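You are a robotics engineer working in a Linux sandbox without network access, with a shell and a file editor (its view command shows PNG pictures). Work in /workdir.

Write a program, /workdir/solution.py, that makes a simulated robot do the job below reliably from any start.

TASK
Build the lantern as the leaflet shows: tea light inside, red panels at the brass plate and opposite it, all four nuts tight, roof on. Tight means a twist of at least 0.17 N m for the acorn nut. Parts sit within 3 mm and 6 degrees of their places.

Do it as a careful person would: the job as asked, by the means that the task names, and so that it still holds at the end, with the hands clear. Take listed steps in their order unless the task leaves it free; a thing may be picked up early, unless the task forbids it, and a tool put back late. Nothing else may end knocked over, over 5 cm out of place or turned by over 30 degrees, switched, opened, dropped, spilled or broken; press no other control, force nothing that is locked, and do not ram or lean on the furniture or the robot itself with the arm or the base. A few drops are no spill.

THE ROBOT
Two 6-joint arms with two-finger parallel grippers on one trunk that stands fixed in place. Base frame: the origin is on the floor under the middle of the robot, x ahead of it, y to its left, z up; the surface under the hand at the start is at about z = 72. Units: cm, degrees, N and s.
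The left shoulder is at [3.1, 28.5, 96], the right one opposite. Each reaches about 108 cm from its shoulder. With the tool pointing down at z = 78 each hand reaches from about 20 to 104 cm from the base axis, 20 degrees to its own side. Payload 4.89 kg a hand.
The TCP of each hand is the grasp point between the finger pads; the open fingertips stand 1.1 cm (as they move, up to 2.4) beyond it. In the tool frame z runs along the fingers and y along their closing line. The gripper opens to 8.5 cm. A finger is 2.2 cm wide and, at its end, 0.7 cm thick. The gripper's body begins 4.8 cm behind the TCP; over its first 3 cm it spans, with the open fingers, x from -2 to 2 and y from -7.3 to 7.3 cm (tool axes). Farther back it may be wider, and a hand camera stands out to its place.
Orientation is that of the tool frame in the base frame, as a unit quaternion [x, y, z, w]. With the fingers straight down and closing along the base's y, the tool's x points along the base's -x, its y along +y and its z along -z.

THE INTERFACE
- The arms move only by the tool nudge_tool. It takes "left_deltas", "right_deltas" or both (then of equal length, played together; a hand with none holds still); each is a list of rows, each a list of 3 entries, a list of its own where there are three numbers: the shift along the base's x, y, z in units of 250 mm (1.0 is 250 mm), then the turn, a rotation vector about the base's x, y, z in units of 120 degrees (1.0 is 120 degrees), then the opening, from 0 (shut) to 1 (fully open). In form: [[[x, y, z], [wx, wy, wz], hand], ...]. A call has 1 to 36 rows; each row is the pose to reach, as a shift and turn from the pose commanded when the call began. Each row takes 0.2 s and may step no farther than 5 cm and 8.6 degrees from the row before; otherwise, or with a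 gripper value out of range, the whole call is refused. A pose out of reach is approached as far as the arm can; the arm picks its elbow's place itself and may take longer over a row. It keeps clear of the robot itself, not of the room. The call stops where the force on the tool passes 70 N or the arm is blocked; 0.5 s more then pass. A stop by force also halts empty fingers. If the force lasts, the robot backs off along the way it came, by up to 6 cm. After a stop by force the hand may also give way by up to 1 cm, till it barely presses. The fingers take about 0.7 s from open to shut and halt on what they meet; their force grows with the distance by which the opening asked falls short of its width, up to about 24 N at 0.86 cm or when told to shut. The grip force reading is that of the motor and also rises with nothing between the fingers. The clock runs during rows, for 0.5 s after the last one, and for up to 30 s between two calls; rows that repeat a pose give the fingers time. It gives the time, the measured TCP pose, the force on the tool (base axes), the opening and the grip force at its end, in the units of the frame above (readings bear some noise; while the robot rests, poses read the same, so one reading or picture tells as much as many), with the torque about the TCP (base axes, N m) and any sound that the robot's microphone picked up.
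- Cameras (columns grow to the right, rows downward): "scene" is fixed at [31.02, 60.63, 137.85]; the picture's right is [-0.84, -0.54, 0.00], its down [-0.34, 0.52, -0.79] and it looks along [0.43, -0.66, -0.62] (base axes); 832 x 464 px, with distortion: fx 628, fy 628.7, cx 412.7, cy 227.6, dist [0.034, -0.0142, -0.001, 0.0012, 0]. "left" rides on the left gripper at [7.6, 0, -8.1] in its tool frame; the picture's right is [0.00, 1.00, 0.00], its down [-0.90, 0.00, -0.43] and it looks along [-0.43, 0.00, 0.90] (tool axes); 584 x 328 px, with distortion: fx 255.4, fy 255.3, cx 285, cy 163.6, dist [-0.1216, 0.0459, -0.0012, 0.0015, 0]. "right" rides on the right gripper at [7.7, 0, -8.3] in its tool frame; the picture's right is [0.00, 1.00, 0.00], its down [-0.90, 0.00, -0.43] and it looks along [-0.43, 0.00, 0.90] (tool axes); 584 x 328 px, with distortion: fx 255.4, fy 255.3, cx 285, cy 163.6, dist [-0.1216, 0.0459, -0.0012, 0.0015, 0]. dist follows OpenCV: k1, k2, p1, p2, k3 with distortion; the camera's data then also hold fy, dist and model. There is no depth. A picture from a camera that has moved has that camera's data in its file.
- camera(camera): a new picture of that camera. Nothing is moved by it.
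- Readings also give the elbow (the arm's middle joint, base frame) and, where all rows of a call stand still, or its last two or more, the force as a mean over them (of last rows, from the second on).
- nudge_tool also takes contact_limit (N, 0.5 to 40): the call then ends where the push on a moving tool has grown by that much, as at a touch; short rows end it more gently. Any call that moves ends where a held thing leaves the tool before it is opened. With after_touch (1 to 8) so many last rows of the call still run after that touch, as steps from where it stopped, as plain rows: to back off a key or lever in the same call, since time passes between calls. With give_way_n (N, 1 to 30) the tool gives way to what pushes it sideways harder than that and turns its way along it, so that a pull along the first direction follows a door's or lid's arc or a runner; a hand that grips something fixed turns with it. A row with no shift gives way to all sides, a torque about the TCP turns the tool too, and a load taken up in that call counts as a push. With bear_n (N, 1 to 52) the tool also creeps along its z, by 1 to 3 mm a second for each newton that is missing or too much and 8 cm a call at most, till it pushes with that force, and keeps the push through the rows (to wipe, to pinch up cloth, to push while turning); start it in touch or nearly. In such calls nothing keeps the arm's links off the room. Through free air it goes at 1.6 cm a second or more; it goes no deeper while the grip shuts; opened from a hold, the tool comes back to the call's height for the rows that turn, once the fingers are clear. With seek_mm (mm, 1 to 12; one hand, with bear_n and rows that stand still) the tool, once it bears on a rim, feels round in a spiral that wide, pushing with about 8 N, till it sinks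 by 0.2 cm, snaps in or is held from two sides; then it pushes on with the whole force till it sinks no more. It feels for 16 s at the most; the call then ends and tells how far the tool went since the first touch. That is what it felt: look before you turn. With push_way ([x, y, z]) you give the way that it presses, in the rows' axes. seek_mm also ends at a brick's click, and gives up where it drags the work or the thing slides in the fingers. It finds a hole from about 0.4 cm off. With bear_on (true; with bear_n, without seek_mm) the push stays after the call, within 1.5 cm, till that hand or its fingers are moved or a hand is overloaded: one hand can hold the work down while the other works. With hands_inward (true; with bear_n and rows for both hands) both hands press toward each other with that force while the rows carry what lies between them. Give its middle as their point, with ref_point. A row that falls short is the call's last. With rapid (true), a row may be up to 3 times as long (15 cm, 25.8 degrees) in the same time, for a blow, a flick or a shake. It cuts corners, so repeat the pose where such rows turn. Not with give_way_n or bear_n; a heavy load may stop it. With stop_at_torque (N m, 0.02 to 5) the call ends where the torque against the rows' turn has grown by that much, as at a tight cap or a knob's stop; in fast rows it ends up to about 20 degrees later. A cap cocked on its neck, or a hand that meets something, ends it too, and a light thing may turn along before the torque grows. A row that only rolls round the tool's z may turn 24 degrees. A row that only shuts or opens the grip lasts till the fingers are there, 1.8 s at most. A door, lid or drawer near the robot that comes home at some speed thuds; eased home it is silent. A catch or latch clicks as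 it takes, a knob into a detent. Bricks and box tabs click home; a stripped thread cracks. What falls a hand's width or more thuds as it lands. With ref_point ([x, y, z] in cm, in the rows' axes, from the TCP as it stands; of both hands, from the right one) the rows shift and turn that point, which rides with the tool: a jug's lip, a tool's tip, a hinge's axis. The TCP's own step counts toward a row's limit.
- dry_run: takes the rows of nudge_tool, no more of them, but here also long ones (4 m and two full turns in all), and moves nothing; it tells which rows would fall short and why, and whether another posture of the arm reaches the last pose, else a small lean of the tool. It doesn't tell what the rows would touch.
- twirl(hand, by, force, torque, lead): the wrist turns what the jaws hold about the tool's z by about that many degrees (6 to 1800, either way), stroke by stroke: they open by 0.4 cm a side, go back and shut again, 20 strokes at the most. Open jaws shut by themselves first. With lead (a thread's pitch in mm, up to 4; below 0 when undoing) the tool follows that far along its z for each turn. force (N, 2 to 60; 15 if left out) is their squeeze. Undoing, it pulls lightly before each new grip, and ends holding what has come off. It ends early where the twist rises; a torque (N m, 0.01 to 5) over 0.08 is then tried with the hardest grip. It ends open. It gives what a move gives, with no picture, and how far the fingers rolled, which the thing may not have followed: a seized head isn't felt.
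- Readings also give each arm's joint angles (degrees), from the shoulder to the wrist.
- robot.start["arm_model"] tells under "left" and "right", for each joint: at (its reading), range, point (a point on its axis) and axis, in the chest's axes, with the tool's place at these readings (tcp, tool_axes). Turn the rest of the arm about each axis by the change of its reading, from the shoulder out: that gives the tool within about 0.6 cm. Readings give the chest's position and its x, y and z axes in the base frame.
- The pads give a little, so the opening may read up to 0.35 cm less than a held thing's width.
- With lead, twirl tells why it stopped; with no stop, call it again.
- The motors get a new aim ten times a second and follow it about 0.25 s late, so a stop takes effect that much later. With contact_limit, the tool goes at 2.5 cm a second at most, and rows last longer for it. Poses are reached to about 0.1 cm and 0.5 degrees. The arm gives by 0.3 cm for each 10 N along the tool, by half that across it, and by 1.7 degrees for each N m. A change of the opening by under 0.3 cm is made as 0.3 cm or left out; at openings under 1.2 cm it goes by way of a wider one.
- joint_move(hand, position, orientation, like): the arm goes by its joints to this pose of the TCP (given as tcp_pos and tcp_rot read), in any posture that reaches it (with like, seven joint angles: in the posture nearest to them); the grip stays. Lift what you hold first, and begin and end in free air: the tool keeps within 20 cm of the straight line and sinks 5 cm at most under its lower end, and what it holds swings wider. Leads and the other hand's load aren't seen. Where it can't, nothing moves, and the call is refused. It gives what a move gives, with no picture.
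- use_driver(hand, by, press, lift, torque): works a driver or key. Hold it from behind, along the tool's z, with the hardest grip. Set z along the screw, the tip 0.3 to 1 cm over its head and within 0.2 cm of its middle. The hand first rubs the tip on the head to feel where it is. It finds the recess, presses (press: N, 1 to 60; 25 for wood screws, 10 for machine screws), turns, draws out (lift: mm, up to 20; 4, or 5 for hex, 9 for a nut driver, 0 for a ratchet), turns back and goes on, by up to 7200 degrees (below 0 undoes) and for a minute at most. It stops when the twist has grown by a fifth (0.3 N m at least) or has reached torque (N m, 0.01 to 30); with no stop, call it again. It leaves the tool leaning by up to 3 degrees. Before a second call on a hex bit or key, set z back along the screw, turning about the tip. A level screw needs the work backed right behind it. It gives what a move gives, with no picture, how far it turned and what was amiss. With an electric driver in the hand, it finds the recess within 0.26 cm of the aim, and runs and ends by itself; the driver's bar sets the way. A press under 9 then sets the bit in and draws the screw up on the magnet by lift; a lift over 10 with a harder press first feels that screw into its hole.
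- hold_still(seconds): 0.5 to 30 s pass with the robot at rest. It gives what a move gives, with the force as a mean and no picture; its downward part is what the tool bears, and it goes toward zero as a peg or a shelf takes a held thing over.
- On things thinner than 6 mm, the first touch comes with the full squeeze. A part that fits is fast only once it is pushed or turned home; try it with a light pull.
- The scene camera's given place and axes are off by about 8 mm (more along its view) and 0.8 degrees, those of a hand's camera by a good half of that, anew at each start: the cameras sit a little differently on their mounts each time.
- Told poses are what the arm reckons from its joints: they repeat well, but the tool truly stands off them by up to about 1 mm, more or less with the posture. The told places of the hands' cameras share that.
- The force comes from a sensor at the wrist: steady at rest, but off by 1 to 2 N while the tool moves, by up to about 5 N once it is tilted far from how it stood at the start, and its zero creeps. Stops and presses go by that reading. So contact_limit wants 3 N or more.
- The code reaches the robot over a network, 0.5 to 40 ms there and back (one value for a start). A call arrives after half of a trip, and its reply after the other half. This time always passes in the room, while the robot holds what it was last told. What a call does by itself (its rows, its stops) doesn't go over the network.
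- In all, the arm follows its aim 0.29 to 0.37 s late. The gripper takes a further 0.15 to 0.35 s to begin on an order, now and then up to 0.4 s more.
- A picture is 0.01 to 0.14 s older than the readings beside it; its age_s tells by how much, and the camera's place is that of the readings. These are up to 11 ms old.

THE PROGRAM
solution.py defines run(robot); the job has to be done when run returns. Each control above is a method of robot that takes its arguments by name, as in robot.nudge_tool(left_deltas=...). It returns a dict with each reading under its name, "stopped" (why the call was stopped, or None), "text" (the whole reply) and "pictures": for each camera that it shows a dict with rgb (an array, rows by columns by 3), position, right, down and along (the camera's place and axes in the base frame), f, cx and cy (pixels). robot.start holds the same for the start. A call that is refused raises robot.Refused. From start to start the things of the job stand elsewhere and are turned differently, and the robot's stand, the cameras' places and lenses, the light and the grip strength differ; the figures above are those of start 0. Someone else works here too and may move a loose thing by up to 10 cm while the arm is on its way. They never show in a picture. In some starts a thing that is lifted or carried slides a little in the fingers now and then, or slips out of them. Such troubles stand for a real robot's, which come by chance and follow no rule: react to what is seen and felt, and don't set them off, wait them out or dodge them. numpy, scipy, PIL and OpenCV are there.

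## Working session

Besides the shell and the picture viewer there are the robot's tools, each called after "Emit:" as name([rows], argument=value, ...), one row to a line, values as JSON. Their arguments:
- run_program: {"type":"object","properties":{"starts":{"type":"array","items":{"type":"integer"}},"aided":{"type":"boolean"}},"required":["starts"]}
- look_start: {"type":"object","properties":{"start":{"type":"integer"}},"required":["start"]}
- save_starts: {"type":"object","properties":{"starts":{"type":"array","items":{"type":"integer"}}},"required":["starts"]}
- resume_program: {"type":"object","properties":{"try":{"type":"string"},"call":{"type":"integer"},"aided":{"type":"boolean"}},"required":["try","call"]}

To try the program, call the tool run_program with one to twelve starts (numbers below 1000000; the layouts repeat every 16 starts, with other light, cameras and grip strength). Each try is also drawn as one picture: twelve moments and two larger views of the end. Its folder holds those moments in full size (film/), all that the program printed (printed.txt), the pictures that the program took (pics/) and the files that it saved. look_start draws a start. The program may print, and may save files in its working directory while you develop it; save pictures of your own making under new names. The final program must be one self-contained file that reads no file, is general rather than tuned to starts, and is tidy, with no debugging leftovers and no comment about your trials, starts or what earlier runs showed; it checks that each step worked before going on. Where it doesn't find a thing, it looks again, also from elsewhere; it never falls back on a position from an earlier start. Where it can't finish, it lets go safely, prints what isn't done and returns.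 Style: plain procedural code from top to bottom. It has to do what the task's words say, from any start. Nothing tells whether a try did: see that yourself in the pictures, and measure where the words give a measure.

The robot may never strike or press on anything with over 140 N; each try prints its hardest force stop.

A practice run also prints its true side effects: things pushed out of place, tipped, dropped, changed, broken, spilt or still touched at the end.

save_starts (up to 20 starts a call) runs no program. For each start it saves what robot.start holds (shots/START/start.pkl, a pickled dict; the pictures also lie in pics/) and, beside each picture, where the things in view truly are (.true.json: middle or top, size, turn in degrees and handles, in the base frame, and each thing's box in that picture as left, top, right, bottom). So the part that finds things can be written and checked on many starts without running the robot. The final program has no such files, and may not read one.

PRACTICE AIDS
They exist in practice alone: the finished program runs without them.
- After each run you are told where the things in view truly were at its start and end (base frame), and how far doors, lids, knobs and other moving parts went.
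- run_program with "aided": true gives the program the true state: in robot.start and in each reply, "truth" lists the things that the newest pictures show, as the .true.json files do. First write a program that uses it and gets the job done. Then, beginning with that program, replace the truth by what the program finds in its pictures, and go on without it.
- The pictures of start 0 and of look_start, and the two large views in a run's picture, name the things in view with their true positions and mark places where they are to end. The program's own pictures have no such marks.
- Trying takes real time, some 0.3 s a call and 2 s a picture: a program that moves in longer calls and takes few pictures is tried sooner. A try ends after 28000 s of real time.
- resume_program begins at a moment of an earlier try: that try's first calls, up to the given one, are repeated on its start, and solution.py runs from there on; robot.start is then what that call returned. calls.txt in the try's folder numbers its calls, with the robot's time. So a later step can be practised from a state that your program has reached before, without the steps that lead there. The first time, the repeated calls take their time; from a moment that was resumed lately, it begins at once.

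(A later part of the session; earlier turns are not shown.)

```bash
cd /workdir && cat src/g_plan.py
```

```text
# ------------------------------------------------------------------------------------- planning the moves

def grips_at(point, width, bites, turned=np.eye(4), pitches=range(-120, 121, 15), cost=0.0, roll=0):
    """Ways to hold a part at a point: the fingertips reach a bite beyond it, and the tool may pitch about it."""
    return [{"pose": pose(point) @ turned @ pose(turn=pitch * Y) @ DOWN @ pose(turn=roll * X)
             @ pose((side, 0, bite - tip_depth(width))),
             "point": np.array(point, float), "width": width,
             "cost": cost + abs(pitch) / 30 + 4 * (bites[0] - bite) + 2 * abs(side)}
            for pitch in pitches for bite in bites
            for side in ((0, -0.45, 0.45) if pitch and bite < 1 and width < 4 else (0,))]


def edge_grips(height, face, pitch, roll):
    """Ways to hold a panel by its side edges, coming toward one of its faces; one that lies aslant is held aslant."""
    sin_pitch, sin_roll = np.abs(np.sin(np.radians([pitch, roll])))
    cos_pitch, cos_roll = np.cos(np.radians([pitch, roll]))
    bites = (np.array([0.6, 0.3, 0.08]) - 1.1 * sin_pitch) / cos_pitch + 4.15 * sin_roll
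    return grips_at(height * Z, 8.3 * cos_roll + 0.3 * sin_roll, bites, spin(90) @ pose(turn=90 * face * Y), [pitch],
                    8 + abs(height - 4.45) / 2 + abs(pitch) / 10 + abs(roll) / 10, roll)


ALL_ROUND = range(-180, 180, 15)
TOP_GRIPS = grips_at((0, 0, 7.6), 0.3, (1.2,))
RIM = ((-2.9, 7.6), (2.9, 7.6), (-2.9, 4.5), (2.9, 4.5), (-2.9, 1.4), (2.9, 1.4), (0, 1.4))
PANEL_GRIPS = (TOP_GRIPS
               + [grip for x, z in RIM for grip in grips_at((x, 0, z), 0.3, (1.0,), pitches=ALL_ROUND, cost=5)]
               + [grip for height, face in itertools.product((4.45, 3, 5.9, 1.5, 7.4), (-1, 1))
                  for pitch, roll in itertools.product((0, -20, 20, -35, 35), (0, -20, 20))
                  for grip in edge_grips(height, face, pitch, roll)])
GRIPS = {
    "tea light": grips_at((0, 0, 1.25), 3.7, (0.4, 0.1), pitches=ALL_ROUND),
    "post": grips_at((0, 0, 8.0), 2.0, (1.4, 0.6, 0.2)) + grips_at((0, 0, 4.8), 2.0, (0.6, 0.2), cost=4),
    "red panel": PANEL_GRIPS,
    "green panel": PANEL_GRIPS,
    "frame": [grip for y in (-4.75, 4.75)
              for grip in grips_at((0, y, 0.4), 3.5, (0.9, 0.5, 0.2), pitches=(0, -15, 15))],
    "nut": grips_at((0, 0, 0.95), 2.4, (0.55, 0.3), pitches=ALL_ROUND)
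    + grips_at((0, 0, 1.2), 2.4, (0.6, 0.3), pose(turn=90 * X), ALL_ROUND, 8)
    + grips_at((0, -0.07, 1.13), 2.6, (0.6, 0.3), pose(turn=45 * X), ALL_ROUND, 10),
    "roof": grips_at((0, 0, 4.2), 1.75, (1.0, 0.6)) + grips_at((0, 0, 0.7), 7.0, (0.4,), pitches=ALL_ROUND, cost=10),
}

# How far above its place a part first meets what guides it.
ENTRIES = {"tea light": 0.6, "post": 11.1, "red panel": 9.0, "green panel": 9.0, "frame": 1.5, "nut": 0.7, "roof": 0.55}

# The tilts with which a part may be set down on the table, the most useful first.
RESTING_TILTS = {"tea light": (0, 15, 30, 90), "post": (0, 90), "red panel": (90,), "green panel": (90,), "frame": (0,),
                 "nut": (0, 12, 24, 45, 90, 123), "roof": (0, 15, 30, 90)}

# How far a route may swing back toward the robot and to one side.
DETOURS = ((0, 0), (8, 0), (18, 0), (0, 7), (0, -7), (10, 7), (10, -7), (20, 7), (20, -7))


def whim(size):
    """A random cost that grows with each setback, so that what failed is not tried again in the same way."""
    return STATE["random"].uniform(0, size * min(STATE["setbacks"], 6))


def tried(place, way):
    """A cost for going at a place in a way that did not work before."""
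    count = sum(norm(place - before) < 1.5 and angle(way, how) < 20 for before, how in STATE["tries"])
    return (0, 5, np.inf)[min(count, 2)]


def equal_poses(kind, at, flips=False):
    """All poses that a part's symmetry doesn't tell from this one."""
    if not PARTS[kind]["period"]:
        at = at @ spin(np.degrees(np.arctan2(at[2, 1], at[2, 0])) if tilt_of(at) > 1 else -yaw_of(at))
    poses = [at @ spin(turn) for turn in range(0, 360, PARTS[kind]["period"] or 15)]
    if flips and kind in ("post", "frame"):
        poses += [at @ pose(2 * PARTS[kind]["middle"] * Z, 180 * Y) for at in poses]
    return poses


def effort(hand, tool):
    """How awkward a pose is for an arm; infinite if it is out of reach."""
    spare = spare_reach(hand, tool) if tool[2, 2] < -0.5 else -10
    if spare < 0:
        return np.inf
    lean, yaw = lean_and_yaw(tool)
    return norm(lean) / 30 + (yaw / 100) ** 2 + max(0, 3 - spare) / 2 + abs(tool[1, 3] - SHOULDERS[hand][1]) / 20


def can_back_off(hand, tool):
    return min(spare_reach(hand, tool @ pose(-5 * Z)), spare_reach(hand, shifted(tool, 3 * Z))) > -0.5


def finger_room(hand, tool, width, others):
    """The opening with which the hand best comes to a grip and leaves it, and a cost for the tightness there."""
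    best, shut = (None, np.inf), clearance(hand, tool, hand_boxes(width), others)
    for spare, cost in ((2.4, 0), (1.2, 1.5)) if shut > 0.04 else ():
        opening = min(width + spare, FULL_OPENING)
        rooms = [clearance(hand, tool @ pose(-back * Z), hand_boxes(opening), others) - 0.1 * back
                 for back in (0, 2, 5)]
        if min(rooms) > 0.04:
            best = min(best, (opening, cost + 15 * max(0, 0.35 - min(*rooms, shut))), key=lambda option: option[1])
    return best


def can_take_over(hand, kind, at, giving, others):
    """Whether a hand can grip the top of a panel that the other hand holds out, and then put it in its place."""
    return any(effort(hand, at @ grip["pose"]) < np.inf and spare_reach(hand, at @ grip["pose"] @ pose(-5 * Z)) > 0
               and finger_room(hand, at @ grip["pose"], 0.3, giving)[1] < np.inf
               and best_target(hand, kind, grip, slot_targets(kind)[:1], others)["cost"] < np.inf
               for at in equal_poses(kind, at) for grip in TOP_GRIPS)


def best_target(hand, kind, grip, targets, others):
    """Where a part that is held in this way is best set down."""
    options = []
    for target in targets:
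        suits = target["giver"] in (None, hand) and grip["width"] < target["widest"]
        for at in equal_poses(kind, target["at"]) if suits else ():
            tool = at @ grip["pose"]
            cost = target["cost"] + effort(hand, tool)
            if cost < np.inf:
                options.append((cost + effort(hand, shifted(tool, (target["entry"] + 2.5) * Z)), at, target))
    best, shape = {"cost": np.inf}, hand_boxes(grip["width"])
    for cost, at, target in sorted(options, key=lambda option: option[0])[:25]:
        if cost >= best["cost"]:
            break
        tool = at @ grip["pose"]
        opening, tightness = finger_room(hand, tool, grip["width"], others)
        above = moved(shifted(tool, (target["entry"] + 1) * Z), shape)
        if cost + tightness < best["cost"] and gap(above, others) > 0.1 and can_back_off(hand, tool):
            if not target["giver"] or can_take_over(OTHER[hand], kind, at, moved(tool, shape), others):
                best = {**target, "at": at, "opening": opening, "cost": cost + tightness}
    return best


def best_plan(thing, targets):
    """The best hand, grip and target for a thing, or None."""
    kind, others, ends = thing["kind"], obstacles(thing), {}
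    grips = [grip for grip in GRIPS[kind]
             if gap(moved(grip["pose"], hand_boxes(min(grip["width"] + 1.2, FULL_OPENING))), PARTS[kind]["boxes"]) > 0]
    options = [(grip["cost"] + effort(hand, at @ grip["pose"]) + whim(1), hand, at, i)
               for hand in HANDS if hand != STATE["giver"]
               for at in equal_poses(kind, thing["at"], True) for i, grip in enumerate(grips)]
    best = {"cost": np.inf}
    for cost, hand, at, i in sorted(options, key=lambda option: option[0]):
        if cost >= best["cost"]:
            break
        if (hand, i) not in ends:
            ends[hand, i] = best_target(hand, kind, grips[i], targets, obstacles(thing, giver=False))
        tool = at @ grips[i]["pose"]
        cost += ends[hand, i]["cost"] + tried(tool[:3, 3], tool[:3, 2])
        if cost < best["cost"] and can_back_off(hand, tool):
            opening, tightness = finger_room(hand, tool, grips[i]["width"], others)
            if cost + tightness < best["cost"]:
                best = {"cost": cost + tightness, "hand": hand, "at": at, "grip": grips[i], "opening": opening,
                        "target": ends[hand, i]}
    return best if best["cost"] < np.inf else None


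def free_slots(kind):
    taken = [thing["slot"] for thing in STATE["things"] if thing["kind"] == kind]
    return [index for index in range(len(SLOTS[kind])) if index not in taken]


def resting_places(thing, tilt):
    """Places on the bare table before the board where a thing can be set down with a tilt."""
    kind, others, places = thing["kind"], other_things(thing), []
    for heading in range(0, 360, 90 if tilt else 360):
        turn = spin(heading) @ pose(turn=tilt * X) @ pose(-PARTS[kind]["middle"] * Z)
        spots = [STATE["bench"] @ pose((x, y, -0.9 - foot_of(kind, turn)))
                 for x in (-21, -27) for y in (-12, 0, 12, -24, 24)]
        places += [at @ turn for at in spots if gap(moved(at, column(6.5, -3, 5)), others) > 1][:3]
    return places


def target_at(at, entry=1.2, slot=None, cost=0.0, widest=FULL_OPENING, giver=None):
    """A place to bring a part to: its slot, a resting place, or where a giver holds it out to the other hand."""
    return {"at": at, "entry": entry, "slot": slot, "cost": cost, "widest": widest, "giver": giver}


def slot_targets(kind):
    return [target_at(STATE["base"] @ SLOTS[kind][slot], ENTRIES[kind], slot) for slot in free_slots(kind)]


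def halfway_targets(thing, in_the_air):
    """Lists of places where a thing can wait for a better grip, the most useful first."""
    kind, bench = thing["kind"], STATE["bench"]
    if "panel" in kind:
        racks = [bench @ pose((x, 26.5, 0), 90 * Z) for x in ROWS]
        yield [target_at(at, cost=distance(at, thing["at"]) / 15, widest=1) for at in racks
               if gap(moved(at, PARTS[kind]["boxes"]), other_things(thing)) > 1]
    if "panel" in kind and in_the_air:
        middle = (bench[0, 3] - 21, 0, bench[2, 3] + 12)
        yield [target_at(pose(middle, tilt * side * X) @ spin(turn) @ pose(-4.45 * Z), 0, cost=tilt / 10, giver=hand)
               for hand, side in zip(HANDS, (1, -1)) for tilt, turn in ((45, 0), (45, 90), (85, 90))]
    for tilt in RESTING_TILTS[kind]:
        yield [target_at(at, cost=distance(at, thing["at"]) / 15) for at in resting_places(thing, tilt)]


def plan_for(thing):
    """Plans to put a thing in its place, or failing that to bring it to where it can be gripped better."""
    kind, slots = thing["kind"], slot_targets(thing["kind"])
    if kind == "nut":
        slots = sorted(slots if tilt_of(thing["at"]) < 5 else [],
                       key=lambda slot: abs(slot["at"][0, 3] - thing["at"][0, 3]))
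    for targets in itertools.chain([slots[:1]], halfway_targets(thing, not STATE["giver"])):
        plan = targets and best_plan(thing, targets)
        if plan:
            return plan
    return None


def elbow_room(thing, at, others):
    """How free a thing would lie at a pose: how far tall things are from it, and how well it is within reach."""
    middle = middle_of(thing["kind"], at)
    reach = max(spare_reach(hand, tool_pose(middle)) for hand in HANDS)
    space = moved(pose((*middle[:2], STATE["bench"][2, 3])), np.vstack([drum(radius, 3, 12) for radius in (4, 8)]))
    rooms = [gap(space[:4], others), gap(space[4:], others), gap(moved(at, PARTS[thing["kind"]]["boxes"]), others[2:])]
    return sum(np.minimum(rooms, (2, 1, 1))) + min(reach, 2) / 2


def ways_out(thing, others):
    """Shifts along the bench that would bring a thing into the open, the most promising first."""
    kind, start, ways = thing["kind"], min(gap(boxes_of(thing), others[2:]), 0), []
    for way, length in itertools.product(flat(circle(1, 12), 0), (3, 6, 10)):
        passing = [shifted(thing["at"], way * step + 0.3 * Z) for step in np.arange(1, length + 1)]
        rubs = sum(max(0, start - gap(moved(at, PARTS[kind]["boxes"]), others[2:])) for at in passing)
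        cost = 2 * rubs + length / 10 + whim(0.3) + tried(middle_of(kind, thing["at"]), way)
        if apply(inv(STATE["bench"]), passing[-1][:3, 3])[0] > -30:
            ways.append((cost - elbow_room(thing, passing[-1], others), way * length))
    return [way for _, way in sorted(ways, key=lambda option: option[0])]


def spots_on_top(thing):
    """Where fingertips can press on a lying post or panel without tipping it."""
    kind, at = thing["kind"], thing["at"]
    middle = middle_of(kind, at)
    if kind == "post" and tilt_of(at) > 75:
        return [middle + (middle[2] - foot_of(kind, at)) * Z]
    spots = apply(at, [(x, 0, z) for x in (0, -2.6, 2.6) for z in (4.45, 1.7, 7.2)])
    return [spot + 0.15 * Z for spot in spots if "panel" in kind and abs(at[2, 1]) > 0.9 and spot[2] < middle[2] + 0.2]


def spots_behind(thing, way):
    """Where fingertips can go down beside a thing, so that they catch it when they move in a direction."""
    middle, foot = middle_of(thing["kind"], thing["at"]), foot_of(thing["kind"], thing["at"])
    aside, spots = np.cross(way, Z) * 2.5 * ("panel" in thing["kind"]), []
    for through, below in itertools.product((middle, middle + aside, middle - aside), (1, 0.05)):
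        line = ([*(through - back * way)[:2], max(middle[2] - below, foot + 0.12)] for back in np.arange(1, 13, 0.4))
        spot = next(spot for spot in line if gap(column(1.2, foot, foot + 12, spot), boxes_of(thing)) > 0.2)
        if gap(column(0.8, spot[2] + 0.1, foot + 12, spot + 1.6 * way), boxes_of(thing)) < 0:
            spots.append(spot)
    return np.unique(spots, axis=0)


def nudge_plan(thing):
    """A hand, the pose of its shut fingers behind or on top of a thing, their shift, and whether they are on top."""
    others, fingers, middle = obstacles(thing), hand_boxes(0), middle_of(thing["kind"], thing["at"])
    turns = [tool_pose((0, 0, norm(lean) / 50), yaw, lean) @ pose(-tip_depth(0) * Z)
             for yaw in range(-90, 91, 45) for lean in flat([(0, 0), *circle(20, 4), *circle(38, 4)], 0)]
    for way in ways_out(thing, others)[:24]:
        spots = [(spot, True) for spot in spots_on_top(thing)]
        spots += [(spot, False) for spot in spots_behind(thing, way / norm(way))]
        options = [(effort(hand, shifted(turn, spot)) + on_top + norm(np.cross(spot - middle, way / norm(way))) / 3,
                    hand, shifted(turn, spot), on_top)
                   for hand, turn, (spot, on_top) in itertools.product(HANDS, turns, spots)]
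        for cost, hand, tool, on_top in sorted(options, key=lambda option: option[0]):
            path = [shifted(tool, 3 * Z), tool, *between(tool, shifted(tool, way), 1.5)]
            if cost < np.inf and (on_top or gap(moved(tool, fingers), boxes_of(thing)) > 0.1) and all(
                    spare_reach(hand, at) > 0 and clearance(hand, at, fingers, others) > 0.05 for at in path):
                return hand, tool, way, on_top
    raise Trouble(f"there is no way to get at the {thing['kind']}")


def within_reach(hand, tool):
    inward = (SHOULDERS[hand] - tool[:3, 3]) * (1, 1, 0)
    steps = (shifted(tool, step * inward / norm(inward)) for step in range(20))
    return next((at for at in steps if spare_reach(hand, at) > 0), tool)


def routes(hand, start, goal):
    """Ways from one pose to another: the straight one, then ever higher ones, and ones that swing out."""
    yield [goal]
    top = max(start[2, 3], goal[2, 3])
    for (back, aside), rise in itertools.product(DETOURS, (0, 2, 4, 7, 11, 16)):
        stations = [shifted(start, (-back, 0, top + rise - start[2, 3])),
                    shifted(goal, (-back, aside, top + rise - goal[2, 3]))]
        yield [*(within_reach(hand, at) for at in stations), goal]


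def travel(hand, goal, held=None):
    """Moves a hand to a pose by the first route that keeps it and what it holds clear of everything.

    A nut is carried round the frame's window, not over it.
    """
    start, others = tool_of(hand), obstacles(held)
    load = NO_BOXES if held is None else moved(held["in_hand"], PARTS[held["kind"]]["boxes"])
    shape = np.vstack([load, hand_boxes(STATE["opening"][hand] if held is None else held["grip"]["width"])])
    window = moved(STATE["bench"], column(3, 0, 50)) if held is not None and held["kind"] == "nut" else NO_BOXES

    def room(at):
        return min(clearance(hand, at, shape, others), max(gap(moved(at, load), window), 0.7))

    ends, enough = [(at, room(at)) for at in (start, goal)], 1.8 if held is None else 2.4
    least_reach, best = min(spare_reach(hand, start), 0) - 1, (-1.6, None)
    for route in routes(hand, start, goal):
        margin = 0
        for at in (at for a, b in zip([start, *route], route) for at in between(a, b, 1.2)):
            free, wanted = room(at), min(enough, *(had + 0.25 * distance(at, end) for end, had in ends))
            touches = free < min(0.15, ends[0][1], ends[1][1]) - 0.1
            margin = -np.inf if touches else min(margin, free + 0.1 - wanted, spare_reach(hand, at) - least_reach)
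            if margin <= best[0]:
                break
        best = max(best, (margin, route), key=lambda option: option[0])
        if margin >= 0:
            break
    if best[1] is None:
        raise Trouble("the hand has no clear way")
    legs = [between(a, b, 3.0) for a, b in zip([start, *best[1]], best[1]) if norm(a - b) > 1e-6]
    stopped = legs and follow(hand, [at for leg in legs for at in leg + leg[-1:]])
    if stopped or distance(tool_of(hand), goal) > 1:
        raise Trouble(stopped or "the hand did not get there")
```

```bash
cd /workdir && cat src/i_job.py
```

```text
# --------------------------------------------------------------------------------------- handling the parts

def feel_toward(hand, goal, step=0.4, limit=6):
    """Moves gently till the hand touches something. Returns how far it is left from the goal."""
    stopped = move(hand, goal, step=step, contact_limit=limit)
    if stopped and "as much as was asked" not in stopped:
        raise Trouble(stopped)
    return distance(tool_of(hand), goal)


def pull_on(hand):
    """The downward force on the tool, read at rest."""
    stopped = follow(hand, [tool_of(hand)], rest=2)
    if stopped:
        raise Trouble(stopped)
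    return -reading(hand, "ft_force")[2]


def holds(hand, grip):
    return reading(hand, "opening") > max(grip["width"] - 0.45, 0.12)


def check_grip(hand, kind, grip):
    if not holds(hand, grip) or reading(hand, "opening") > grip["width"] + 0.45:
        raise Trouble(f"the {kind} is not between the fingers")


def reach_over_edges(hand, tool, others):
    """Brings the jaws round a thing that they hardly span: one finger goes down first and pushes it along a little."""
    shape = hand_boxes(FULL_OPENING)
    side = max((-1, 1), key=lambda side: gap(moved(tool @ pose((0, 0.5 * side, -0.3)), shape), others))
    finger = pose((0, side * FULL_OPENING / 2, tip_depth(FULL_OPENING)))

    def hooked(out, roll, depth):
        return tool @ pose((0, side * out, depth)) @ finger @ pose(turn=side * roll * X) @ inv(finger)

    move(hand, hooked(0.35, 7, -2), step=1)
    depth = 0.3 - feel_toward(hand, hooked(0.35, 7, 0.3), 0.12, 3)
    move(hand, hooked(-0.22, 7, depth), step=0.2)
    move(hand, hooked(-0.22, 3.5, depth), hooked(-0.22, 0, depth))


def lift(hand, thing, rise, zero, opening):
    """Lifts a held thing. If it is stuck, or brings the lantern along, it is put back and let go."""
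    start = tool_of(hand)
    thing["at"] = start @ thing["in_hand"]
    most = 2.5 if at_the_lantern(thing) else 6
    for height, limit in ((0.7, 20), (max(rise, 1.2), most + 3.5)):
        short = feel_toward(hand, within_reach(hand, shifted(start, height * Z)), 0.4, limit)
        if short > 0.5 or pull_on(hand) > zero + most:
            feel_toward(hand, start, 0.3, 12)
            let_go(hand, thing, opening)
            raise Trouble(f"the {thing['kind']} is stuck")


def pick(thing, plan, views):
    hand, grip, kind = plan["hand"], plan["grip"], thing["kind"]
    tool = plan["at"] @ grip["pose"]
    STATE["tries"].append((tool[:3, 3], tool[:3, 2]))
    free_the_bench_for(hand)
    set_opening(hand, plan["opening"])
    travel(hand, tool @ pose(-5 * Z))
    zero, view, blockers = pull_on(hand), take_view(hand), obstacles(thing)[2:]
    at, _ = fit(kind, plan["at"], views + [view] * 2, blockers, (0.3, 0.3, 0.03, 0.3, 0.3, 3), (5, 3, 2, 2))
    if fit(kind, at, [view], blockers, (0.1, 0.1, 0.1, 1, 1, 1), (3, 3))[1] < 0.25:
        raise Trouble(f"the {kind} has been moved")
    tool = at @ grip["pose"]
    if grip["width"] > FULL_OPENING - 0.5:
        reach_over_edges(hand, tool, obstacles(thing))
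    elif feel_toward(hand, tool @ pose(-2.5 * Z), 0.5) > 0.3 or feel_toward(hand, tool, 0.25, 5) > 0.3:
        raise Trouble(f"the fingers met something on their way to the {kind}")
    elif "panel" in kind and grip["width"] > 1:
        feel_toward(hand, tool @ pose(0.45 * Z), 0.12, 3)
        move(hand, tool_of(hand) @ pose(-0.15 * Z))
    set_opening(hand, max(grip["width"] - 1.5, 0))
    check_grip(hand, kind, grip)
    STATE["tries"].pop()
    if STATE["giver"]:
        let_go(STATE["giver"], thing, FULL_OPENING)
    in_hand = inv(tool_of(hand)) @ at
    thing.update(grip=grip, in_hand=shifted(in_hand, -apply(in_hand, grip["point"])[1] * Y))
    STATE["held"] = hand, thing
    rises = (rise for rise in np.arange(1.5, 13, 0.5)
             if gap(moved(shifted(at, rise * Z), PARTS[kind]["boxes"]), obstacles(thing)) > 0.6)
    lift(hand, thing, next(rises, 3), zero, plan["opening"])


def nudge(thing):
    """Brings a thing that can't be gripped where it lies into the open, with the shut fingers and little force."""
    hand, tool, way, on_top = nudge_plan(thing)
    STATE["tries"].append((middle_of(thing["kind"], thing["at"]), way))
    free_the_bench_for(hand)
    set_opening(hand, 0)
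    travel(hand, shifted(tool, 3 * Z))
    touched = feel_toward(hand, shifted(tool, -0.8 * on_top * Z), 0.1, 3) > 0.1
    if touched:
        shift(hand, (-0.08 if on_top else 0.12) * Z)
    start = tool_of(hand)
    feel_toward(hand, shifted(start, way), 0.3, 4.5 if on_top else 3.5)
    thing["at"] = shifted(thing["at"], tool_of(hand)[:3, 3] - start[:3, 3])
    shift(hand, 3 * Z - 0.3 * way / norm(way), step=1)


def hand_over(thing, plan):
    """Holds a thing out, and takes it with the other hand. Returns that hand's plan."""
    giver = plan["hand"]
    travel(giver, plan["target"]["at"] @ inv(thing["in_hand"]), thing)
    check_grip(giver, thing["kind"], thing["grip"])
    thing["at"], STATE["giver"] = tool_of(giver) @ thing["in_hand"], giver
    plan = plan_for(thing)
    if plan is None:
        raise Trouble(f"the other hand can't take the {thing['kind']}")
    pick(thing, plan, [])
    free_the_bench_for(plan["hand"])
    return plan


def line_up(hand, thing, target):
    """Looks how the thing sits in the hand and where its target is now. Returns the tool's pose for the target."""
    kind, tool, view = thing["kind"], tool_of(hand), take_view(hand)
    check_grip(hand, kind, thing["grip"])
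    guess, others = tool @ thing["in_hand"], obstacles(thing)
    turn = 10 if kind == "roof" else 0.5
    found = [fit(kind, guess, [view], others[2:], play, pivot=guess @ pose(thing["grip"]["point"]))
             for play in ((0.05, 0.2, 0.5, 0.3, 1, turn), (0.4, 0.2, 1, 0.5, 12, turn))]
    at, share = found[int(found[1][1] > found[0][1] + 0.1)]
    if share > 0.3:
        thing["in_hand"] = inv(tool) @ at
    goal = target["at"]
    if target["slot"] is not None:
        blockers = np.vstack([moved(at, PARTS[kind]["boxes"]), other_things(thing)])
        base, share = fit("base", STATE["base"], [view], blockers, (0.1, 0.1, 0.01, 0, 0, 0.7), (4, 3, 2, 2))
        if share > 0.25:
            goal = base @ inv(STATE["base"]) @ goal
    return goal @ inv(thing["in_hand"])


def lower_into_place(hand, thing, seat, entry):
    """Lowers a held part gently, and tries a little to each side where it catches. Returns whether it went home.

    A long part may have slid down in the fingers unseen, so it may be home while the hand is still too high.
    """
    height = entry
    for poke in flat(np.vstack([(0, 0), circle(0.16, 8), circle(0.32, 8)]), 0):
        feel_toward(hand, shifted(seat, poke + (max(height, entry) + 0.8) * Z), 0.3, 4)
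        if feel_toward(hand, shifted(seat, poke + (entry - 0.8) * Z), 0.06, 3) < 0.2:
            feel_toward(hand, shifted(seat, poke - 0.6 * Z), 0.22 if entry > 2 else 0.1, 5)
        check_grip(hand, thing["kind"], thing["grip"])
        height = tool_of(hand)[2, 3] - seat[2, 3]
        if height < min(2.6, entry / 2):
            return True
        if height < entry - 1.5:
            return False
    return False


def put(hand, thing, target):
    kind, threaded = thing["kind"], thing["kind"] == "nut" and target["slot"] is not None
    hover = shifted(target["at"] @ inv(thing["in_hand"]), (target["entry"] + 2.5) * Z)
    travel(hand, hover, thing)
    zero = pull_on(hand)
    for _ in range(3):
        seat = line_up(hand, thing, target)
        if start_thread(hand, thing, seat, zero) if threaded else lower_into_place(hand, thing, seat, target["entry"]):
            let_go(hand, thing, target["opening"])
            thing["slot"] = target["slot"] if threaded else None
            return
        lift(hand, thing, hover[2, 3] - tool_of(hand)[2, 3], zero, target["opening"])
    raise Trouble(f"the {kind} does not go into its place")


def let_go(hand, thing, opening):
    thing["at"] = tool_of(hand) @ thing["in_hand"]
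    set_opening(hand, opening)
    STATE["held"] = STATE["giver"] = None
    move(hand, tool_of(hand) @ pose(-5 * Z), step=1)


def seated_slot(thing):
    """The free place that a thing sits in, or None. A nut counts as soon as it is on a rod."""
    kind = thing["kind"]
    for index, at in itertools.product(free_slots(kind), equal_poses(kind, thing["at"], True)):
        error = inv(STATE["base"] @ SLOTS[kind][index]) @ at
        off = middle_of(kind, error) - PARTS[kind]["middle"] * Z
        if kind == "nut" and norm(off[:2]) < 0.6 and -0.5 < off[2] < 1.2:
            return index
        turn = norm(turn_of(error)) if PARTS[kind]["period"] else tilt_of(error)
        if norm(off[:2]) < 0.45 and abs(off[2]) < 0.3 and turn < 6:
            return index
    return None


# ------------------------------------------------------------------------------------------------ the nuts

# The twist that a nut has to withstand, and the least that will do where the pads keep slipping before that.
FIRM_TWIST, LEAST_TWIST = 0.23, 0.19
NUT_OPENING = 4.2


def round_about(point, tool, degrees):
    return pose(point, degrees * Z) @ shifted(tool, -point)


def arc(point, tool, degrees, step=7.5):
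    return [round_about(point, tool, turn) for turn in np.linspace(0, degrees, int(abs(degrees) / step + 1.99))[1:]]


def can_turn_nut(hand, tool, others):
    return spare_reach(hand, shifted(tool, 2 * Z)) > 0 and clearance(hand, tool, hand_boxes(2.4), others) > 0.15


def start_thread(hand, nut, seat, zero):
    """Sets a held nut on its rod and turns it. Returns whether it then stands a light pull."""
    move(hand, shifted(seat, 1.7 * Z), step=0.5)
    feel_toward(hand, seat, 0.1, 4)
    point, others = (tool_of(hand) @ nut["in_hand"])[:3, 3], obstacles(nut)
    path = list(itertools.takewhile(lambda tool: can_turn_nut(hand, tool, others), arc(point, tool_of(hand), -240)))
    if path:
        follow(hand, path, stop_at_torque=0.15)
    check_grip(hand, "nut", nut["grip"])
    start = tool_of(hand)
    for height in np.arange(0.1, 0.75, 0.1):
        move(hand, shifted(start, height * Z))
        if pull_on(hand) > zero + 2:
            move(hand, shifted(start, (height - 0.1) * Z))
            return True
    return False


def stroke_plan(nut):
    """The hand, the first pose and the angle of the longest and most upright strokes that turn a nut."""
    place, others, best = (STATE["base"] @ SLOTS["nut"][nut["slot"]])[:3, 3], obstacles(nut), (np.inf,)
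    grips = grips_at((0, 0, 0.95), 2.4, (0.6, 0.45, 0.3), pitches=(0, 8, -8, 16, -16, 24, -24, 32, -32))
    for hand, grip in itertools.product(HANDS, grips):
        first, span = None, 0
        for yaw in range(120, -121, -15) if grip["cost"] < best[0] else ():
            tool = pose(place, yaw * Z) @ grip["pose"]
            if not can_turn_nut(hand, tool, others):
                first = None
                continue
            first, span = (tool, 0) if first is None else (first, span + 15)
            if span and span % 45 == 0:
                cost = 2 * grip["cost"] + 400 / span + effort(hand, first) / 4 + (hand != STATE["hand"]) / 2
                best = min(best, (cost, hand, first, span), key=lambda option: option[0])
    if len(best) == 1:
        raise Trouble("no hand can turn the nut")
    return best[1:]


def stroke(hand, point, first, span, step, **options):
    """Grips a nut, turns it, lets go and turns back. Returns whether the twist ended the turn."""
    stopped = follow(hand, [tool_of(hand)] + arc(point, first, -span, step), 0, **options)
    if stopped and "torque grew" not in stopped or not 2.0 < reading(hand, "opening") < 2.9:
        raise Trouble(stopped or "the nut is not between the fingers")
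    set_opening(hand, NUT_OPENING)
    made = lean_and_yaw(first)[1] - lean_and_yaw(tool_of(hand))[1]
    follow(hand, arc(point, first, -made, 20)[-2::-1] + [first], rest=1, rapid=True)
    return bool(stopped)


def tighten(nut):
    """Runs a nut down its rod till it withstands the twist twice running, and looks whether it is down.

    The wrist springs back a little at such a stop, so the last strokes go on slowly while the pads slip.
    """
    hand, first, span = stroke_plan(nut)
    seat, stops = STATE["base"] @ SLOTS["nut"][nut["slot"]], 0
    free_the_bench_for(hand)
    set_opening(hand, NUT_OPENING)
    travel(hand, shifted(first, 2 * Z) @ pose(-2 * Z))
    if feel_toward(hand, first, 0.3) > 0.3:
        raise Trouble("the fingers met something on their way to the nut")
    for turned in range(0, 4200, span):
        twist = FIRM_TWIST if turned < 3200 else LEAST_TWIST
        stops = stops + 1 if stroke(hand, seat[:3, 3], first, span, 7.5, stop_at_torque=twist) else 0
        if stops == 2:
            break
    for _ in range(0, 135, span):
        stroke(hand, seat[:3, 3], first, min(span, 135), 3)
    move(hand, tool_of(hand) @ pose(-5 * Z), step=1)
    nut["at"] = seat
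    inspect(nut)
    if stops < 2 or nut["at"][2, 3] > seat[2, 3] + 0.3:
        raise Trouble("the nut does not come tight")


# ------------------------------------------------------------------------------------------------- the job

def advance(kind):
    """Brings one more part of a kind into its place."""
    loose = [thing for thing in STATE["things"] if thing["kind"] == kind and thing["slot"] is None]
    if not loose:
        raise Trouble(f"no {kind} is to be seen")
    loose.sort(key=lambda thing: (not at_the_lantern(thing), thing["at"][0, 3]))
    thing = loose[STATE["setbacks"] // 2 % len(loose)]
    for _ in range(8):
        views = inspect(thing)
        thing["slot"] = seated_slot(thing)
        if thing["slot"] is None:
            plan = plan_for(thing)
            if plan is None:
                nudge(thing)
                raise Trouble(f"the {kind} had to be nudged into the open")
            pick(thing, plan, views)
            if plan["target"]["giver"]:
                plan = hand_over(thing, plan)
            put(plan["hand"], thing, plan["target"])
        if thing["slot"] is not None:
            break
    else:
        raise Trouble(f"the {kind} does not stay in its place")
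    if kind == "nut":
        try:
            tighten(thing)
        except Trouble:
            thing["slot"] = None
            raise


def set_aside(hand, thing):
    """Sets a held thing down in a free place, or failing that right below the hand."""
    try:
        free_the_bench_for(hand)
        for targets in halfway_targets(thing, False):
            target = best_target(hand, thing["kind"], thing["grip"], targets, obstacles(thing))
            if target["cost"] < np.inf:
                put(hand, thing, target)
                return
    except Trouble as trouble:
        print(f"Setback: {trouble}.")
    if holds(hand, thing["grip"]):
        shift(hand, -25 * Z, step=0.5, contact_limit=4)
        let_go(hand, thing, thing["grip"]["width"] + 1.2)


def withdraw(hand):
    """Brings a hand up clear of the bench, and points it straight down."""
    height = STATE["bench"][2, 3] + 20
    if tool_of(hand)[2, 3] < height:
        set_opening(hand, max(STATE["opening"][hand], reading(hand, "opening") + 1.2))
        move(hand, tool_of(hand) @ pose(-4 * Z), step=1)
        move(hand, within_reach(hand, placed(tool_of(hand), [*tool_of(hand)[:2, 3], height + 1])), step=2)
    move(hand, within_reach(hand, tool_pose(tool_of(hand)[:3, 3], np.clip(lean_and_yaw(tool_of(hand))[1], -90, 90))))


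def make_safe():
    """Sets down what a hand still holds, and brings both hands up clear of the bench."""
    holder, thing = STATE["held"] or (None, None)
    for hand in sorted(HANDS, key=lambda hand: hand == holder):
        if hand == holder and holds(hand, thing["grip"]):
            STATE["giver"] = None
            set_aside(hand, thing)
        withdraw(hand)
    STATE["held"] = STATE["giver"] = None


def get_bearings():
    views = calibrate("right", find_base())
    left = overview("left", [(-10, 8, 44, 0), (2, 20, 40, 0)])
    learn_pine(left[0])
    find_brass_plate(views + calibrate("left", left))


def build():
    """Puts in all parts in the leaflet's order. After a setback it looks round anew and tries again."""
    lost = True
    for kind in SLOTS:
        while free_slots(kind):
            try:
                if lost:
                    survey(kind)
                advance(kind)
                STATE["setbacks"], STATE["tries"], lost = 0, [], False
            except Trouble as trouble:
                print(f"Setback: {trouble}.")
                STATE["setbacks"], lost = STATE["setbacks"] + 1, True
                if STATE["setbacks"] > 11:
                    raise
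                make_safe()


def run(robot):
    STATE.update(robot=robot, reply=robot.start, opening=dict.fromkeys(HANDS, FULL_OPENING), hand="right",
                 held=None, giver=None, mount_error={hand: np.eye(4) for hand in HANDS}, pine={},
                 bench=pose((76, 0, 73)), things=[], setbacks=0, tries=[], random=np.random.default_rng(0))
    try:
        get_bearings()
        build()
        print("The lantern is built.")
    except Trouble as trouble:
        make_safe()
        print(f"Stopped: {trouble}. Not in place: {', '.join(kind for kind in SLOTS if free_slots(kind))}.")
    for hand in HANDS:
        with contextlib.suppress(Trouble):
            travel(hand, PARKED[hand])
```

```bash
cd /workdir && cat src/z_dev.py mk.py dev.py lg.sh; cat s1.py | head -40
```

```text
# ======== development hooks (not part of the final file)
import os, pickle, time, traceback, functools
np.set_printoptions(precision=2, suppress=True, linewidth=200)
DEV = {"views": [], "truth": [], "depth": 0, "t0": time.time()}
KIND = {'acorn nut': ('nut', 1.2), 'electric tea light': ('tea light', 1.85), 'grooved post': ('post', 4.8), 'star panel': ('red panel', 4.45),
        'tree panel': ('green panel', 4.45), 'lantern roof': ('roof', 2.5), 'top frame': ('frame', .4), 'lantern base': ('base', 6.15)}
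def log(*a):
    with open('log.txt', 'a') as f: print(f"[{STATE['reply']['time_s']:.0f}s c{DEV.get('calls',0)} v{len(DEV['views'])}]" + ' ' * DEV['depth'], *a, file=f)
def vs_truth(kind, at):
    c = apply(at, dict(KIND.values())[kind] * Z)
    T = [t for t in DEV['truth'] if KIND.get(t['name'], [0])[0] == kind]
    out = f"{c} tilt {tilt_of(at):.0f} yaw {yaw_of(at):.1f}"
    if T:
        t = min(T, key=lambda t: norm(c - t['centre'])); out += f" err {c - t['centre']} true tilt {t['tilt']} yaw {t['yaw']}"
    return out
def tp(T):
    l, y = lean_and_yaw(T); return f"{T[:3,3]} yaw {y:.0f} lean {l[:2].round(0)}"
class Spy:
    def __init__(s, robot): s.r = robot; s.start = robot.start; s.Refused = robot.Refused
    def __getattr__(s, name):
        def call(**k):
            r = getattr(s.r, name)(**k); DEV['calls'] = DEV.get('calls', 0) + 1
            if 'truth' in r and name == 'camera': DEV['truth'] = r['truth']
            if name == 'camera': DEV['pic'] = r['pictures'][k['camera']]
            elif 'leant on' in r['text']: log('LEANT', [l for l in r['text'].split('\n') if 'leant' in l])
            elif 'crack' in r['text']: log('CRACK', r['text'][:300])
            elif r['stopped']:
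                h = 'left' if 'left_deltas' in k else 'right'; STATE['reply'] = r
                log('  >', *(f'{a[:7]}={b}' for a, b in k.items() if 'deltas' not in a and a != 'push_way'), str(r['stopped']).split('): ')[-1].split(';')[0].replace('the force on the tool changed by as much as was asked', 'touch')[:70], tp(tool_of(h)), 'F', reading(h, 'ft_force'), 'T', reading(h, 'ft_torque'), 'o', reading(h, 'opening'))
            return r
        return call
def hook(name, after=None, before=None):
    f = globals()[name]
    @functools.wraps(f)
    def g(*a, **k):
        if before: before(*a, **k)
        t = time.process_time(); r = f(*a, **k); DEV['dt'] = time.process_time() - t
        if after: after(r, *a, **k)
        return r
    globals()[name] = g
def snapshot():
    return {k: pickle.loads(pickle.dumps(v)) for k, v in STATE.items() if k not in ('robot', 'reply')}
def _view(w, hand):
    DEV['views'].append(dict(hand=hand, pic=DEV['pic'], truth=DEV['truth'], tag=DEV.get('tag', ''), call=DEV['calls'], state=snapshot(),
                             reply={k: v for k, v in STATE['reply'].items() if k not in ('pictures', 'truth')}))
hook('take_view', _view)
for n in ('calibrate', 'survey', 'inspect', 'pick', 'line_up'): hook(n, before=lambda *a, n=n, **k: DEV.update(tag=n))
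hook('calibrate', lambda r, h, v: log('calibrated', h, vs_truth('base', STATE['bench']), STATE['mount_error'][h][:3, 3], turn_of(STATE['mount_error'][h]), 'pine', STATE['pine'][h]))
hook('survey', lambda r, k: log('survey', f"{DEV['dt']:.0f}s", 'missing', [k for k in SLOTS if missing(k)], '; '.join(f"{t['kind']} {middle_of(t['kind'],t['at']).round(1)} t{tilt_of(t['at']):.0f}" for t in STATE['things'] if t['slot'] is None)))
hook('inspect', lambda r, t: log('inspected', t['kind'], r[0]['hand'], f"q {DEV['q']:.2f}", vs_truth(t['kind'], t['at']), 'slot', seated_slot(t)))
hook('best_fit', lambda r, *a: DEV.update(q=r[1]))
hook('nudge_plan', lambda r, t: log('nudge', r[0], tp(r[1]), r[2], r[3], f"{DEV['dt']:.1f}s"))
def _ny(p):
    T = [t for t in STATE['reply'].get('truth', ()) if t['name'] == 'acorn nut' and norm(t['centre'] - p) < 3]
    return T and f"{T[0]['yaw']:.0f}"
hook('stroke', lambda r, h, p, f, s, st, **k: DEV.setdefault('tw', []).append(f"{_ny(p)}{'!' * r}{'s' * (st < 5)}"))
hook('follow_base', lambda r, v: norm(DEV['b0'] - STATE['base']) > 1e-6 and log('BASE MOVED', (STATE['base'] - DEV['b0'])[:3, 3], yaw_of(STATE['base'])), lambda v: DEV.update(b0=STATE['base']))
hook('plan_for', lambda p, t: log('NO PLAN') if p is None else log('plan', f"{DEV['dt']:.1f}s", p['hand'], f"cost {p['cost']:.1f} w {p['grip']['width']} o {p['opening']:.1f}/{p['target']['opening']:.1f}", tp(p['at'] @ p['grip']['pose']), '-> slot', p['target']['slot'], p['target']['giver'] or '', tp(p['target']['at'] @ p['grip']['pose'])))
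hook('pick', lambda r, t, p, v: log('picked', 'o', reading(p['hand'], 'opening'), 'grip', reading(p['hand'], 'gripper_force')))
hook('line_up', lambda r, h, t, g: log('lined', vs_truth(t['kind'], tool_of(h) @ t['in_hand']), '| moved in hand', (tool_of(h) @ (t['in_hand'] - DEV['ih']))[:3, 3], f"bq {DEV.get('bq', 0):.2f}", 'target shift', (r @ t['in_hand'] - g['at'])[:3, 3]), lambda h, t, g: DEV.update(ih=t['in_hand']))
hook('stroke_plan', lambda r, n: log('strokes', r[0], tp(r[1]), r[2], f"{DEV['dt']:.1f}s"))
hook('tighten', lambda r, n: log('tight', ' '.join(DEV.pop('tw', []))))
def _trouble(self, text): Exception.__init__(self, text); log('TROUBLE', text, '<', ' < '.join(f.name for f in traceback.extract_stack()[-2:-9:-1] if f.name != 'g'))
Trouble.__init__ = _trouble
SCEN = {}
_travel, _free_slots = travel, free_slots
def travel(hand, goal, held=None):
    todo = held is not None and DEV.pop('final', 0) and DEV['scen'].get('drop', {}).get(held['kind'])
    part = todo.pop(0) if todo else None
    if part is None: return _travel(hand, goal, held)
    real = globals()['follow']
    def cut(hand, path, **k):
        globals()['follow'] = real; n = max(2, int(len(path) * part)); real(hand, path[:n])
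        log('DEV DROP', held['kind'], 'from', middle_of(held['kind'], tool_of(hand) @ held['in_hand']))
        set_opening(hand, min(8.5, held['grip']['width'] + .6)); set_opening(hand, 0); return 'dev drop'
    globals()['follow'] = cut
    return _travel(hand, goal, held)
hook('put', before=lambda h, t, g: DEV.update(final=g['slot'] is not None))
def free_slots(kind): return [] if kind in DEV['scen'].get('skip', ()) else _free_slots(kind)
hook('reach_over_edges', lambda r, h, t, o: log('over edges', tp(tool_of(h)), 'planned', tp(t), 'F', reading(h, 'ft_force')))
hook('start_thread', lambda r, h, n, s, z: log('thread', r, 'dz', (tool_of(h) - s)[:3, 3], 'F', reading(h, 'ft_force')))
hook('set_aside', before=lambda h, t: log('set aside', t['kind']))
_fit = fit
def fit(kind, *a, **k):
    r = _fit(kind, *a, **k)
    if kind == 'base': DEV['bq'] = r[1]
    return r
_put, _hand_over, _survey = put, hand_over, survey
def put(hand, thing, target):
    S = DEV['scen']
    if not (S.get('lay') and 'panel' in thing['kind'] and target['slot'] is not None): return _put(hand, thing, target)
    C = [STATE['bench'] @ pose((-22, 10, -.4), t * Z) @ pose(turn=35 * X) @ inv(thing['in_hand']) for t in range(0, 360, 45)]
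    travel(hand, min(C, key=lambda T: effort(hand, T)), thing); set_opening(hand, 2); move(hand, tool_of(hand) @ pose(-4 * Z), step=1); set_opening(hand, 0); raise Trouble('dev dump')
def hand_over(thing, plan):
    S, hand = DEV['scen'], plan['hand']
    if not S.get('lay') or thing['grip']['width'] < 8.2 or DEV.pop('laid', 0): DEV.pop('laid', 0); return _hand_over(thing, plan)
    x, y, turn = S['lay'].pop(0)
    C = [STATE['bench'] @ pose((x + dx, y, 2.7), (turn + k) * Z) @ pose(turn=s * X) @ pose(-4.45 * Z) @ inv(thing['in_hand']) for k in (0, 180) for s in (90, -90) for dx in (0, 6, -6)]
    C = [T for T in C if effort(hand, T) < np.inf and clearance(hand, T, hand_boxes(8.5), obstacles(thing)) > .15]
    if not C: log('cannot lay'); return _hand_over(thing, plan)
    T = min(C, key=lambda T: effort(hand, T)); travel(hand, shifted(T, 4 * Z), thing); move(hand, T, step=1); set_opening(hand, 8.5); shift(hand, 5 * Z, step=1)
    DEV['laid'] = 1; STATE['held'] = None; STATE['setbacks'] = 0; raise Trouble('dev lay')
def survey(kind):
    if STATE['reply']['time_s'] > DEV['scen'].get('stop', 1e9): raise RuntimeError('dev stop')
    return _survey(kind)
def resumed(name, index, robot):
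    STATE.update(pickle.load(open(f'/workdir/runs/{name}/views.pkl', 'rb'))[index]['state']); STATE.update(robot=robot, reply=robot.start)
_run = run
def run(robot):
    DEV['scen'] = SCEN.get(int(os.getcwd().split('start')[-1]), {}); STATE['reply'] = robot.start; log('scenario', DEV['scen'], os.getcwd())
    try: (globals().get('dev_run') or _run)(Spy(robot))
    except Exception: log('CRASH', traceback.format_exc())
    finally:
        log('end', f"{time.time() - DEV['t0']:.0f}s real"); pickle.dump(DEV['views'], open('views.pkl', 'wb'))
"""mk.py scen.py : dev build with scenarios"""
import sys,os
os.system('./build.sh '+(sys.argv[1] if len(sys.argv)>1 else ''))
import os,sys,pickle,time
for f in sorted(os.listdir('/workdir/src')):
    if f.endswith('.py') and f[0]<'y': exec(compile(open('/workdir/src/'+f).read(),f,'exec'))
from ds import load,montage
class Fake:
    def __init__(s,pic,hand): s.p={hand:pic}
    def camera(s,camera): return {'pictures':s.p}
def view_of(v):
    STATE['robot']=Fake(v['pic'],v['hand']); STATE['reply']=v['reply']
    w=take_view(v['hand']); w['tag']=v['tag']; w['truth']=v['truth']; w['raw']=v['pic']['rgb']; return w
STATE['mount_error']={h:np.eye(4) for h in HANDS}; STATE['giver']=None
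np.set_printoptions(precision=2,suppress=True,linewidth=170)
def base_of(V):
    F=np.array([t for v in V for t in v['truth'] if 'frame' in t['name']][0]['centre']); B=F-[7,-27,0]; B[2]=72.9; return pose(B)
def overlay(view,items,zoom=3,half=None,blockers=NO_BOXES,edges=False,centre=None):
    kind,at=items[0]
    c=project(view,apply(at,[PARTS[kind]['middle']*Z]) if centre is None else np.array([centre]))[0]
    if half is None: half=int(np.abs(project(view,apply(at,np.vstack([h for h,_ in PARTS[kind]['hulls']])))-c).max()+12)
    M=np.array([[zoom,0,(half-c[0])*zoom],[0,zoom,(half-c[1])*zoom]])
    im=cv2.warpAffine(np.ascontiguousarray(view['raw']),M,(int(2*half*zoom),)*2,flags=cv2.INTER_CUBIC)
    for kind,at in items:
        P,O,C=edge_points(view,kind,at,blockers)
        if not len(P): continue
        px=project(view,apply(at,P))
        for p in px@M[:,:2].T+M[:,2]: cv2.circle(im,tuple(np.round(p*8).astype(int)),8,(0,255,255),-1,cv2.LINE_AA,3)
        if edges:
            o,cl=find_edges(view,px,O,C,3)
            for p,w in zip((px+o[:,None]*O)@M[:,:2].T+M[:,2],cl):
                if w>.15: cv2.circle(im,tuple(np.round(p*8).astype(int)),8,(255,0,255),-1,cv2.LINE_AA,3)
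    return im
def plane_view(view,at,xr,yr,ppc=20,grid=1,raw=True):
    """picture of plane z=0 of pose at; columns = x, rows = -y"""
    xs=np.arange(xr[0]*ppc,xr[1]*ppc+1)/ppc; ys=np.arange(yr[1]*ppc,yr[0]*ppc-1,-1)/ppc
    G=np.stack([*np.meshgrid(xs,ys),np.zeros((len(ys),len(xs)))],-1)
    px=project(view,apply(at,G.reshape(-1,3))).reshape(*G.shape[:2],2).astype(np.float32)
    im=cv2.remap(np.ascontiguousarray(view['raw']),px,None,cv2.INTER_CUBIC)
    if grid:
        o=im.copy()
        for x in np.arange(np.ceil(xr[0]/grid)*grid,xr[1]+.01,grid):
            c=int(round((x-xr[0])*ppc)); cv2.line(o,(c,0),(c,len(ys)),(0,255,255),1); cv2.putText(im,f'{x:g}',(c-4,10),0,.33,(255,255,255),1)
        for y in np.arange(np.ceil(yr[0]/grid)*grid,yr[1]+.01,grid):
            r=int(round((yr[1]-y)*ppc)); cv2.line(o,(0,r),(len(xs),r),(0,255,255),1); cv2.putText(im,f'{y:g}',(0,r+3),0,.33,(255,255,255),1)
        im=cv2.addWeighted(im,.75,o,.25,0)
    return im
def views_of(s,run='016'):
    V=load(f'{run}_start{s}'); C=pickle.load(open('cal.pkl','rb'))
    for h in HANDS: STATE['mount_error'][h]=C[s,h]
    return [view_of(v) for v in V],base_of(V)
def crop(view,p,size,out=200):
    c=project(view,np.array([p],float))[0]; d=apply(inv(camera_of(view)),p)[2]
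    half=size/2*255/d; z=out/2/half
    return cv2.warpAffine(np.ascontiguousarray(view['raw']),np.array([[z,0,(half-c[0])*z],[0,z,(half-c[1])*z]]),(out,out),flags=cv2.INTER_CUBIC)
def things_of(W):
    T=[]
    for w in W:
        for t in w['truth']:
            if 'centre' in t and not any(t['name']==u['name'] and norm(np.subtract(t['centre'],u['centre']))<.5 for u in T): T.append(t)
    return T
def best_views(W,p,n):
    ok=[w for w in W if in_sight(w,np.array([p],float)+1.3*np.vstack([np.eye(3),-np.eye(3)]),NO_BOXES).all()]
    return sorted(ok,key=lambda w:norm(camera_of(w)[:3,3]-p))[:n]
KIND={'acorn nut':('nut',1.2),'electric tea light':('tea light',1.85),'grooved post':('post',4.8),'star panel':('red panel',4.45),'tree panel':('green panel',4.45),'lantern roof':('roof',2.5),'top frame':('frame',.4),'lantern base':('base',6.15)}
def true_pose(t): return pose(t['centre'],t['yaw']*Z)@pose(-KIND[t['name']][1]*Z)
def set_pine(W,B):
    STATE['pine']={}
    for h in HANDS:
        P=apply(B,[[x,y,0] for x in np.arange(-10.5,14,1) for y in (-10,10)])
        w=[w for w in W if w['hand']==h][0]; STATE['pine'][h]=np.median(sample(w['rgb'],project(w,P)[None])[0],axis=0)
CLEATS=np.vstack([moved(spin(t),box((6.5,7.8),(-3.1,3.1),(0,1.15))) for t in (0,90,180,270)]+[column(.3,1.8,11,r) for r in RODS])
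def restore(V,i):
    STATE['tries']=[]
    STATE.update(pickle.loads(pickle.dumps(V[i]['state']))); STATE['reply']=V[i]['reply']
def tp(T):
    l, y = lean_and_yaw(T); return f"{T[:3,3]} yaw {y:.0f} lean {l[:2].round(0)}"
def vs_truth(kind, at, truth):
    c = apply(at, dict(KIND.values())[kind] * Z)
    T = [t for t in truth if KIND.get(t['name'], [0])[0] == kind]
    out = f"{c} tilt {tilt_of(at):.0f} yaw {yaw_of(at):.1f}"
    if T:
        t = min(T, key=lambda t: norm(c - t['centre'])); out += f" err {c - t['centre']} true tilt {t['tilt']} yaw {t['yaw']}"
    return out
def nearest_thing(kind,p): return min((t for t in STATE['things'] if t['kind']==kind),key=lambda t:norm(middle_of(kind,t['at'])-p))
#!/bin/bash
# lg.sh run from_s to_s : compact log
awk -v a=${2:-0} -v b=${3:-99999} '{t=substr($1,2)+0} t>=a && t<=b' runs/$1/log.txt | grep -v "stop_at=0.12 None\|  > contact=[45] touch\|  > stop_at=0.15 None\|^.\{,22\}tight$" | sed -e 's/; the commanded pose.*//' -e 's/ < .*//' -e 's/  */ /g' -e 's/\[ /[/g' -e 's/ \]/]/g' -e 's/-0\.\([] ]\)/0\1/g' -e 's/ 0\.\([] ]\)/ 0\1/g' -e 's/\[0\. /[0 /g' -e 's/ lean \[0 0\]//g' -e 's/ yaw [-0-9.]* err/ err/' -e 's/\(true tilt [0-9]*\) yaw [-0-9.]*/\1/' -e 's/ target shift.*//' | cut -c1-${4:-170}
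P = ('red panel', 'green panel'); L = ('frame', 'nut', 'roof'); N = None; T = 'tea light'
SCEN = {9: dict(skip=(T, *P, 'roof'), stop=1600),
        1: dict(skip=(T, *L), stop=1600, lay=[(5, 14, 90), (-1, 16.2, 100), (5.5, 13.8, 65), (5, 16, 120)]),
        66: dict(skip=(T, *L), stop=1600, lay=[(5, 16.2, 80), (-1, 13.8, 90), (4, 16, 60), (5, 14, 110)]),
        69: dict(skip=(T, *L), stop=1600, lay=[(5, 13.7, 100), (5, 16.5, 90), (0, 14, 130), (5, 16, 70)]),
        78: dict(skip=(T, *L), stop=1600, lay=[(5, 17.5, 110), (5, 13.5, 80), (-1, 16, 90), (5, 14, 50)]),
        76: dict(skip=(T, *L), stop=1600, lay=[(6.5, 14.2, 45), (5, 17, 95), (5, 13.4, 90), (-1, 14, 75)]),
        67: dict(skip=(*P, *L), stop=1600, drop={'post': [.2, .9, N, .6, N, .45, .75, N, .85, .1]}),
        70: dict(skip=(*P, *L, 'post'), stop=1600, drop={T: [.3, .6, .9, .5, .75, .15, .4, .8]}),
        75: dict(skip=(T, *P, 'nut'), stop=1600, drop={'frame': [.15, .7, .9, .45], 'roof': [.3, .7, .9, .55]}),
        71: dict(skip=(T, *P, 'roof'), stop=1500, drop={'nut': [.3, N, .85, N, .6, N, .95]})}
```

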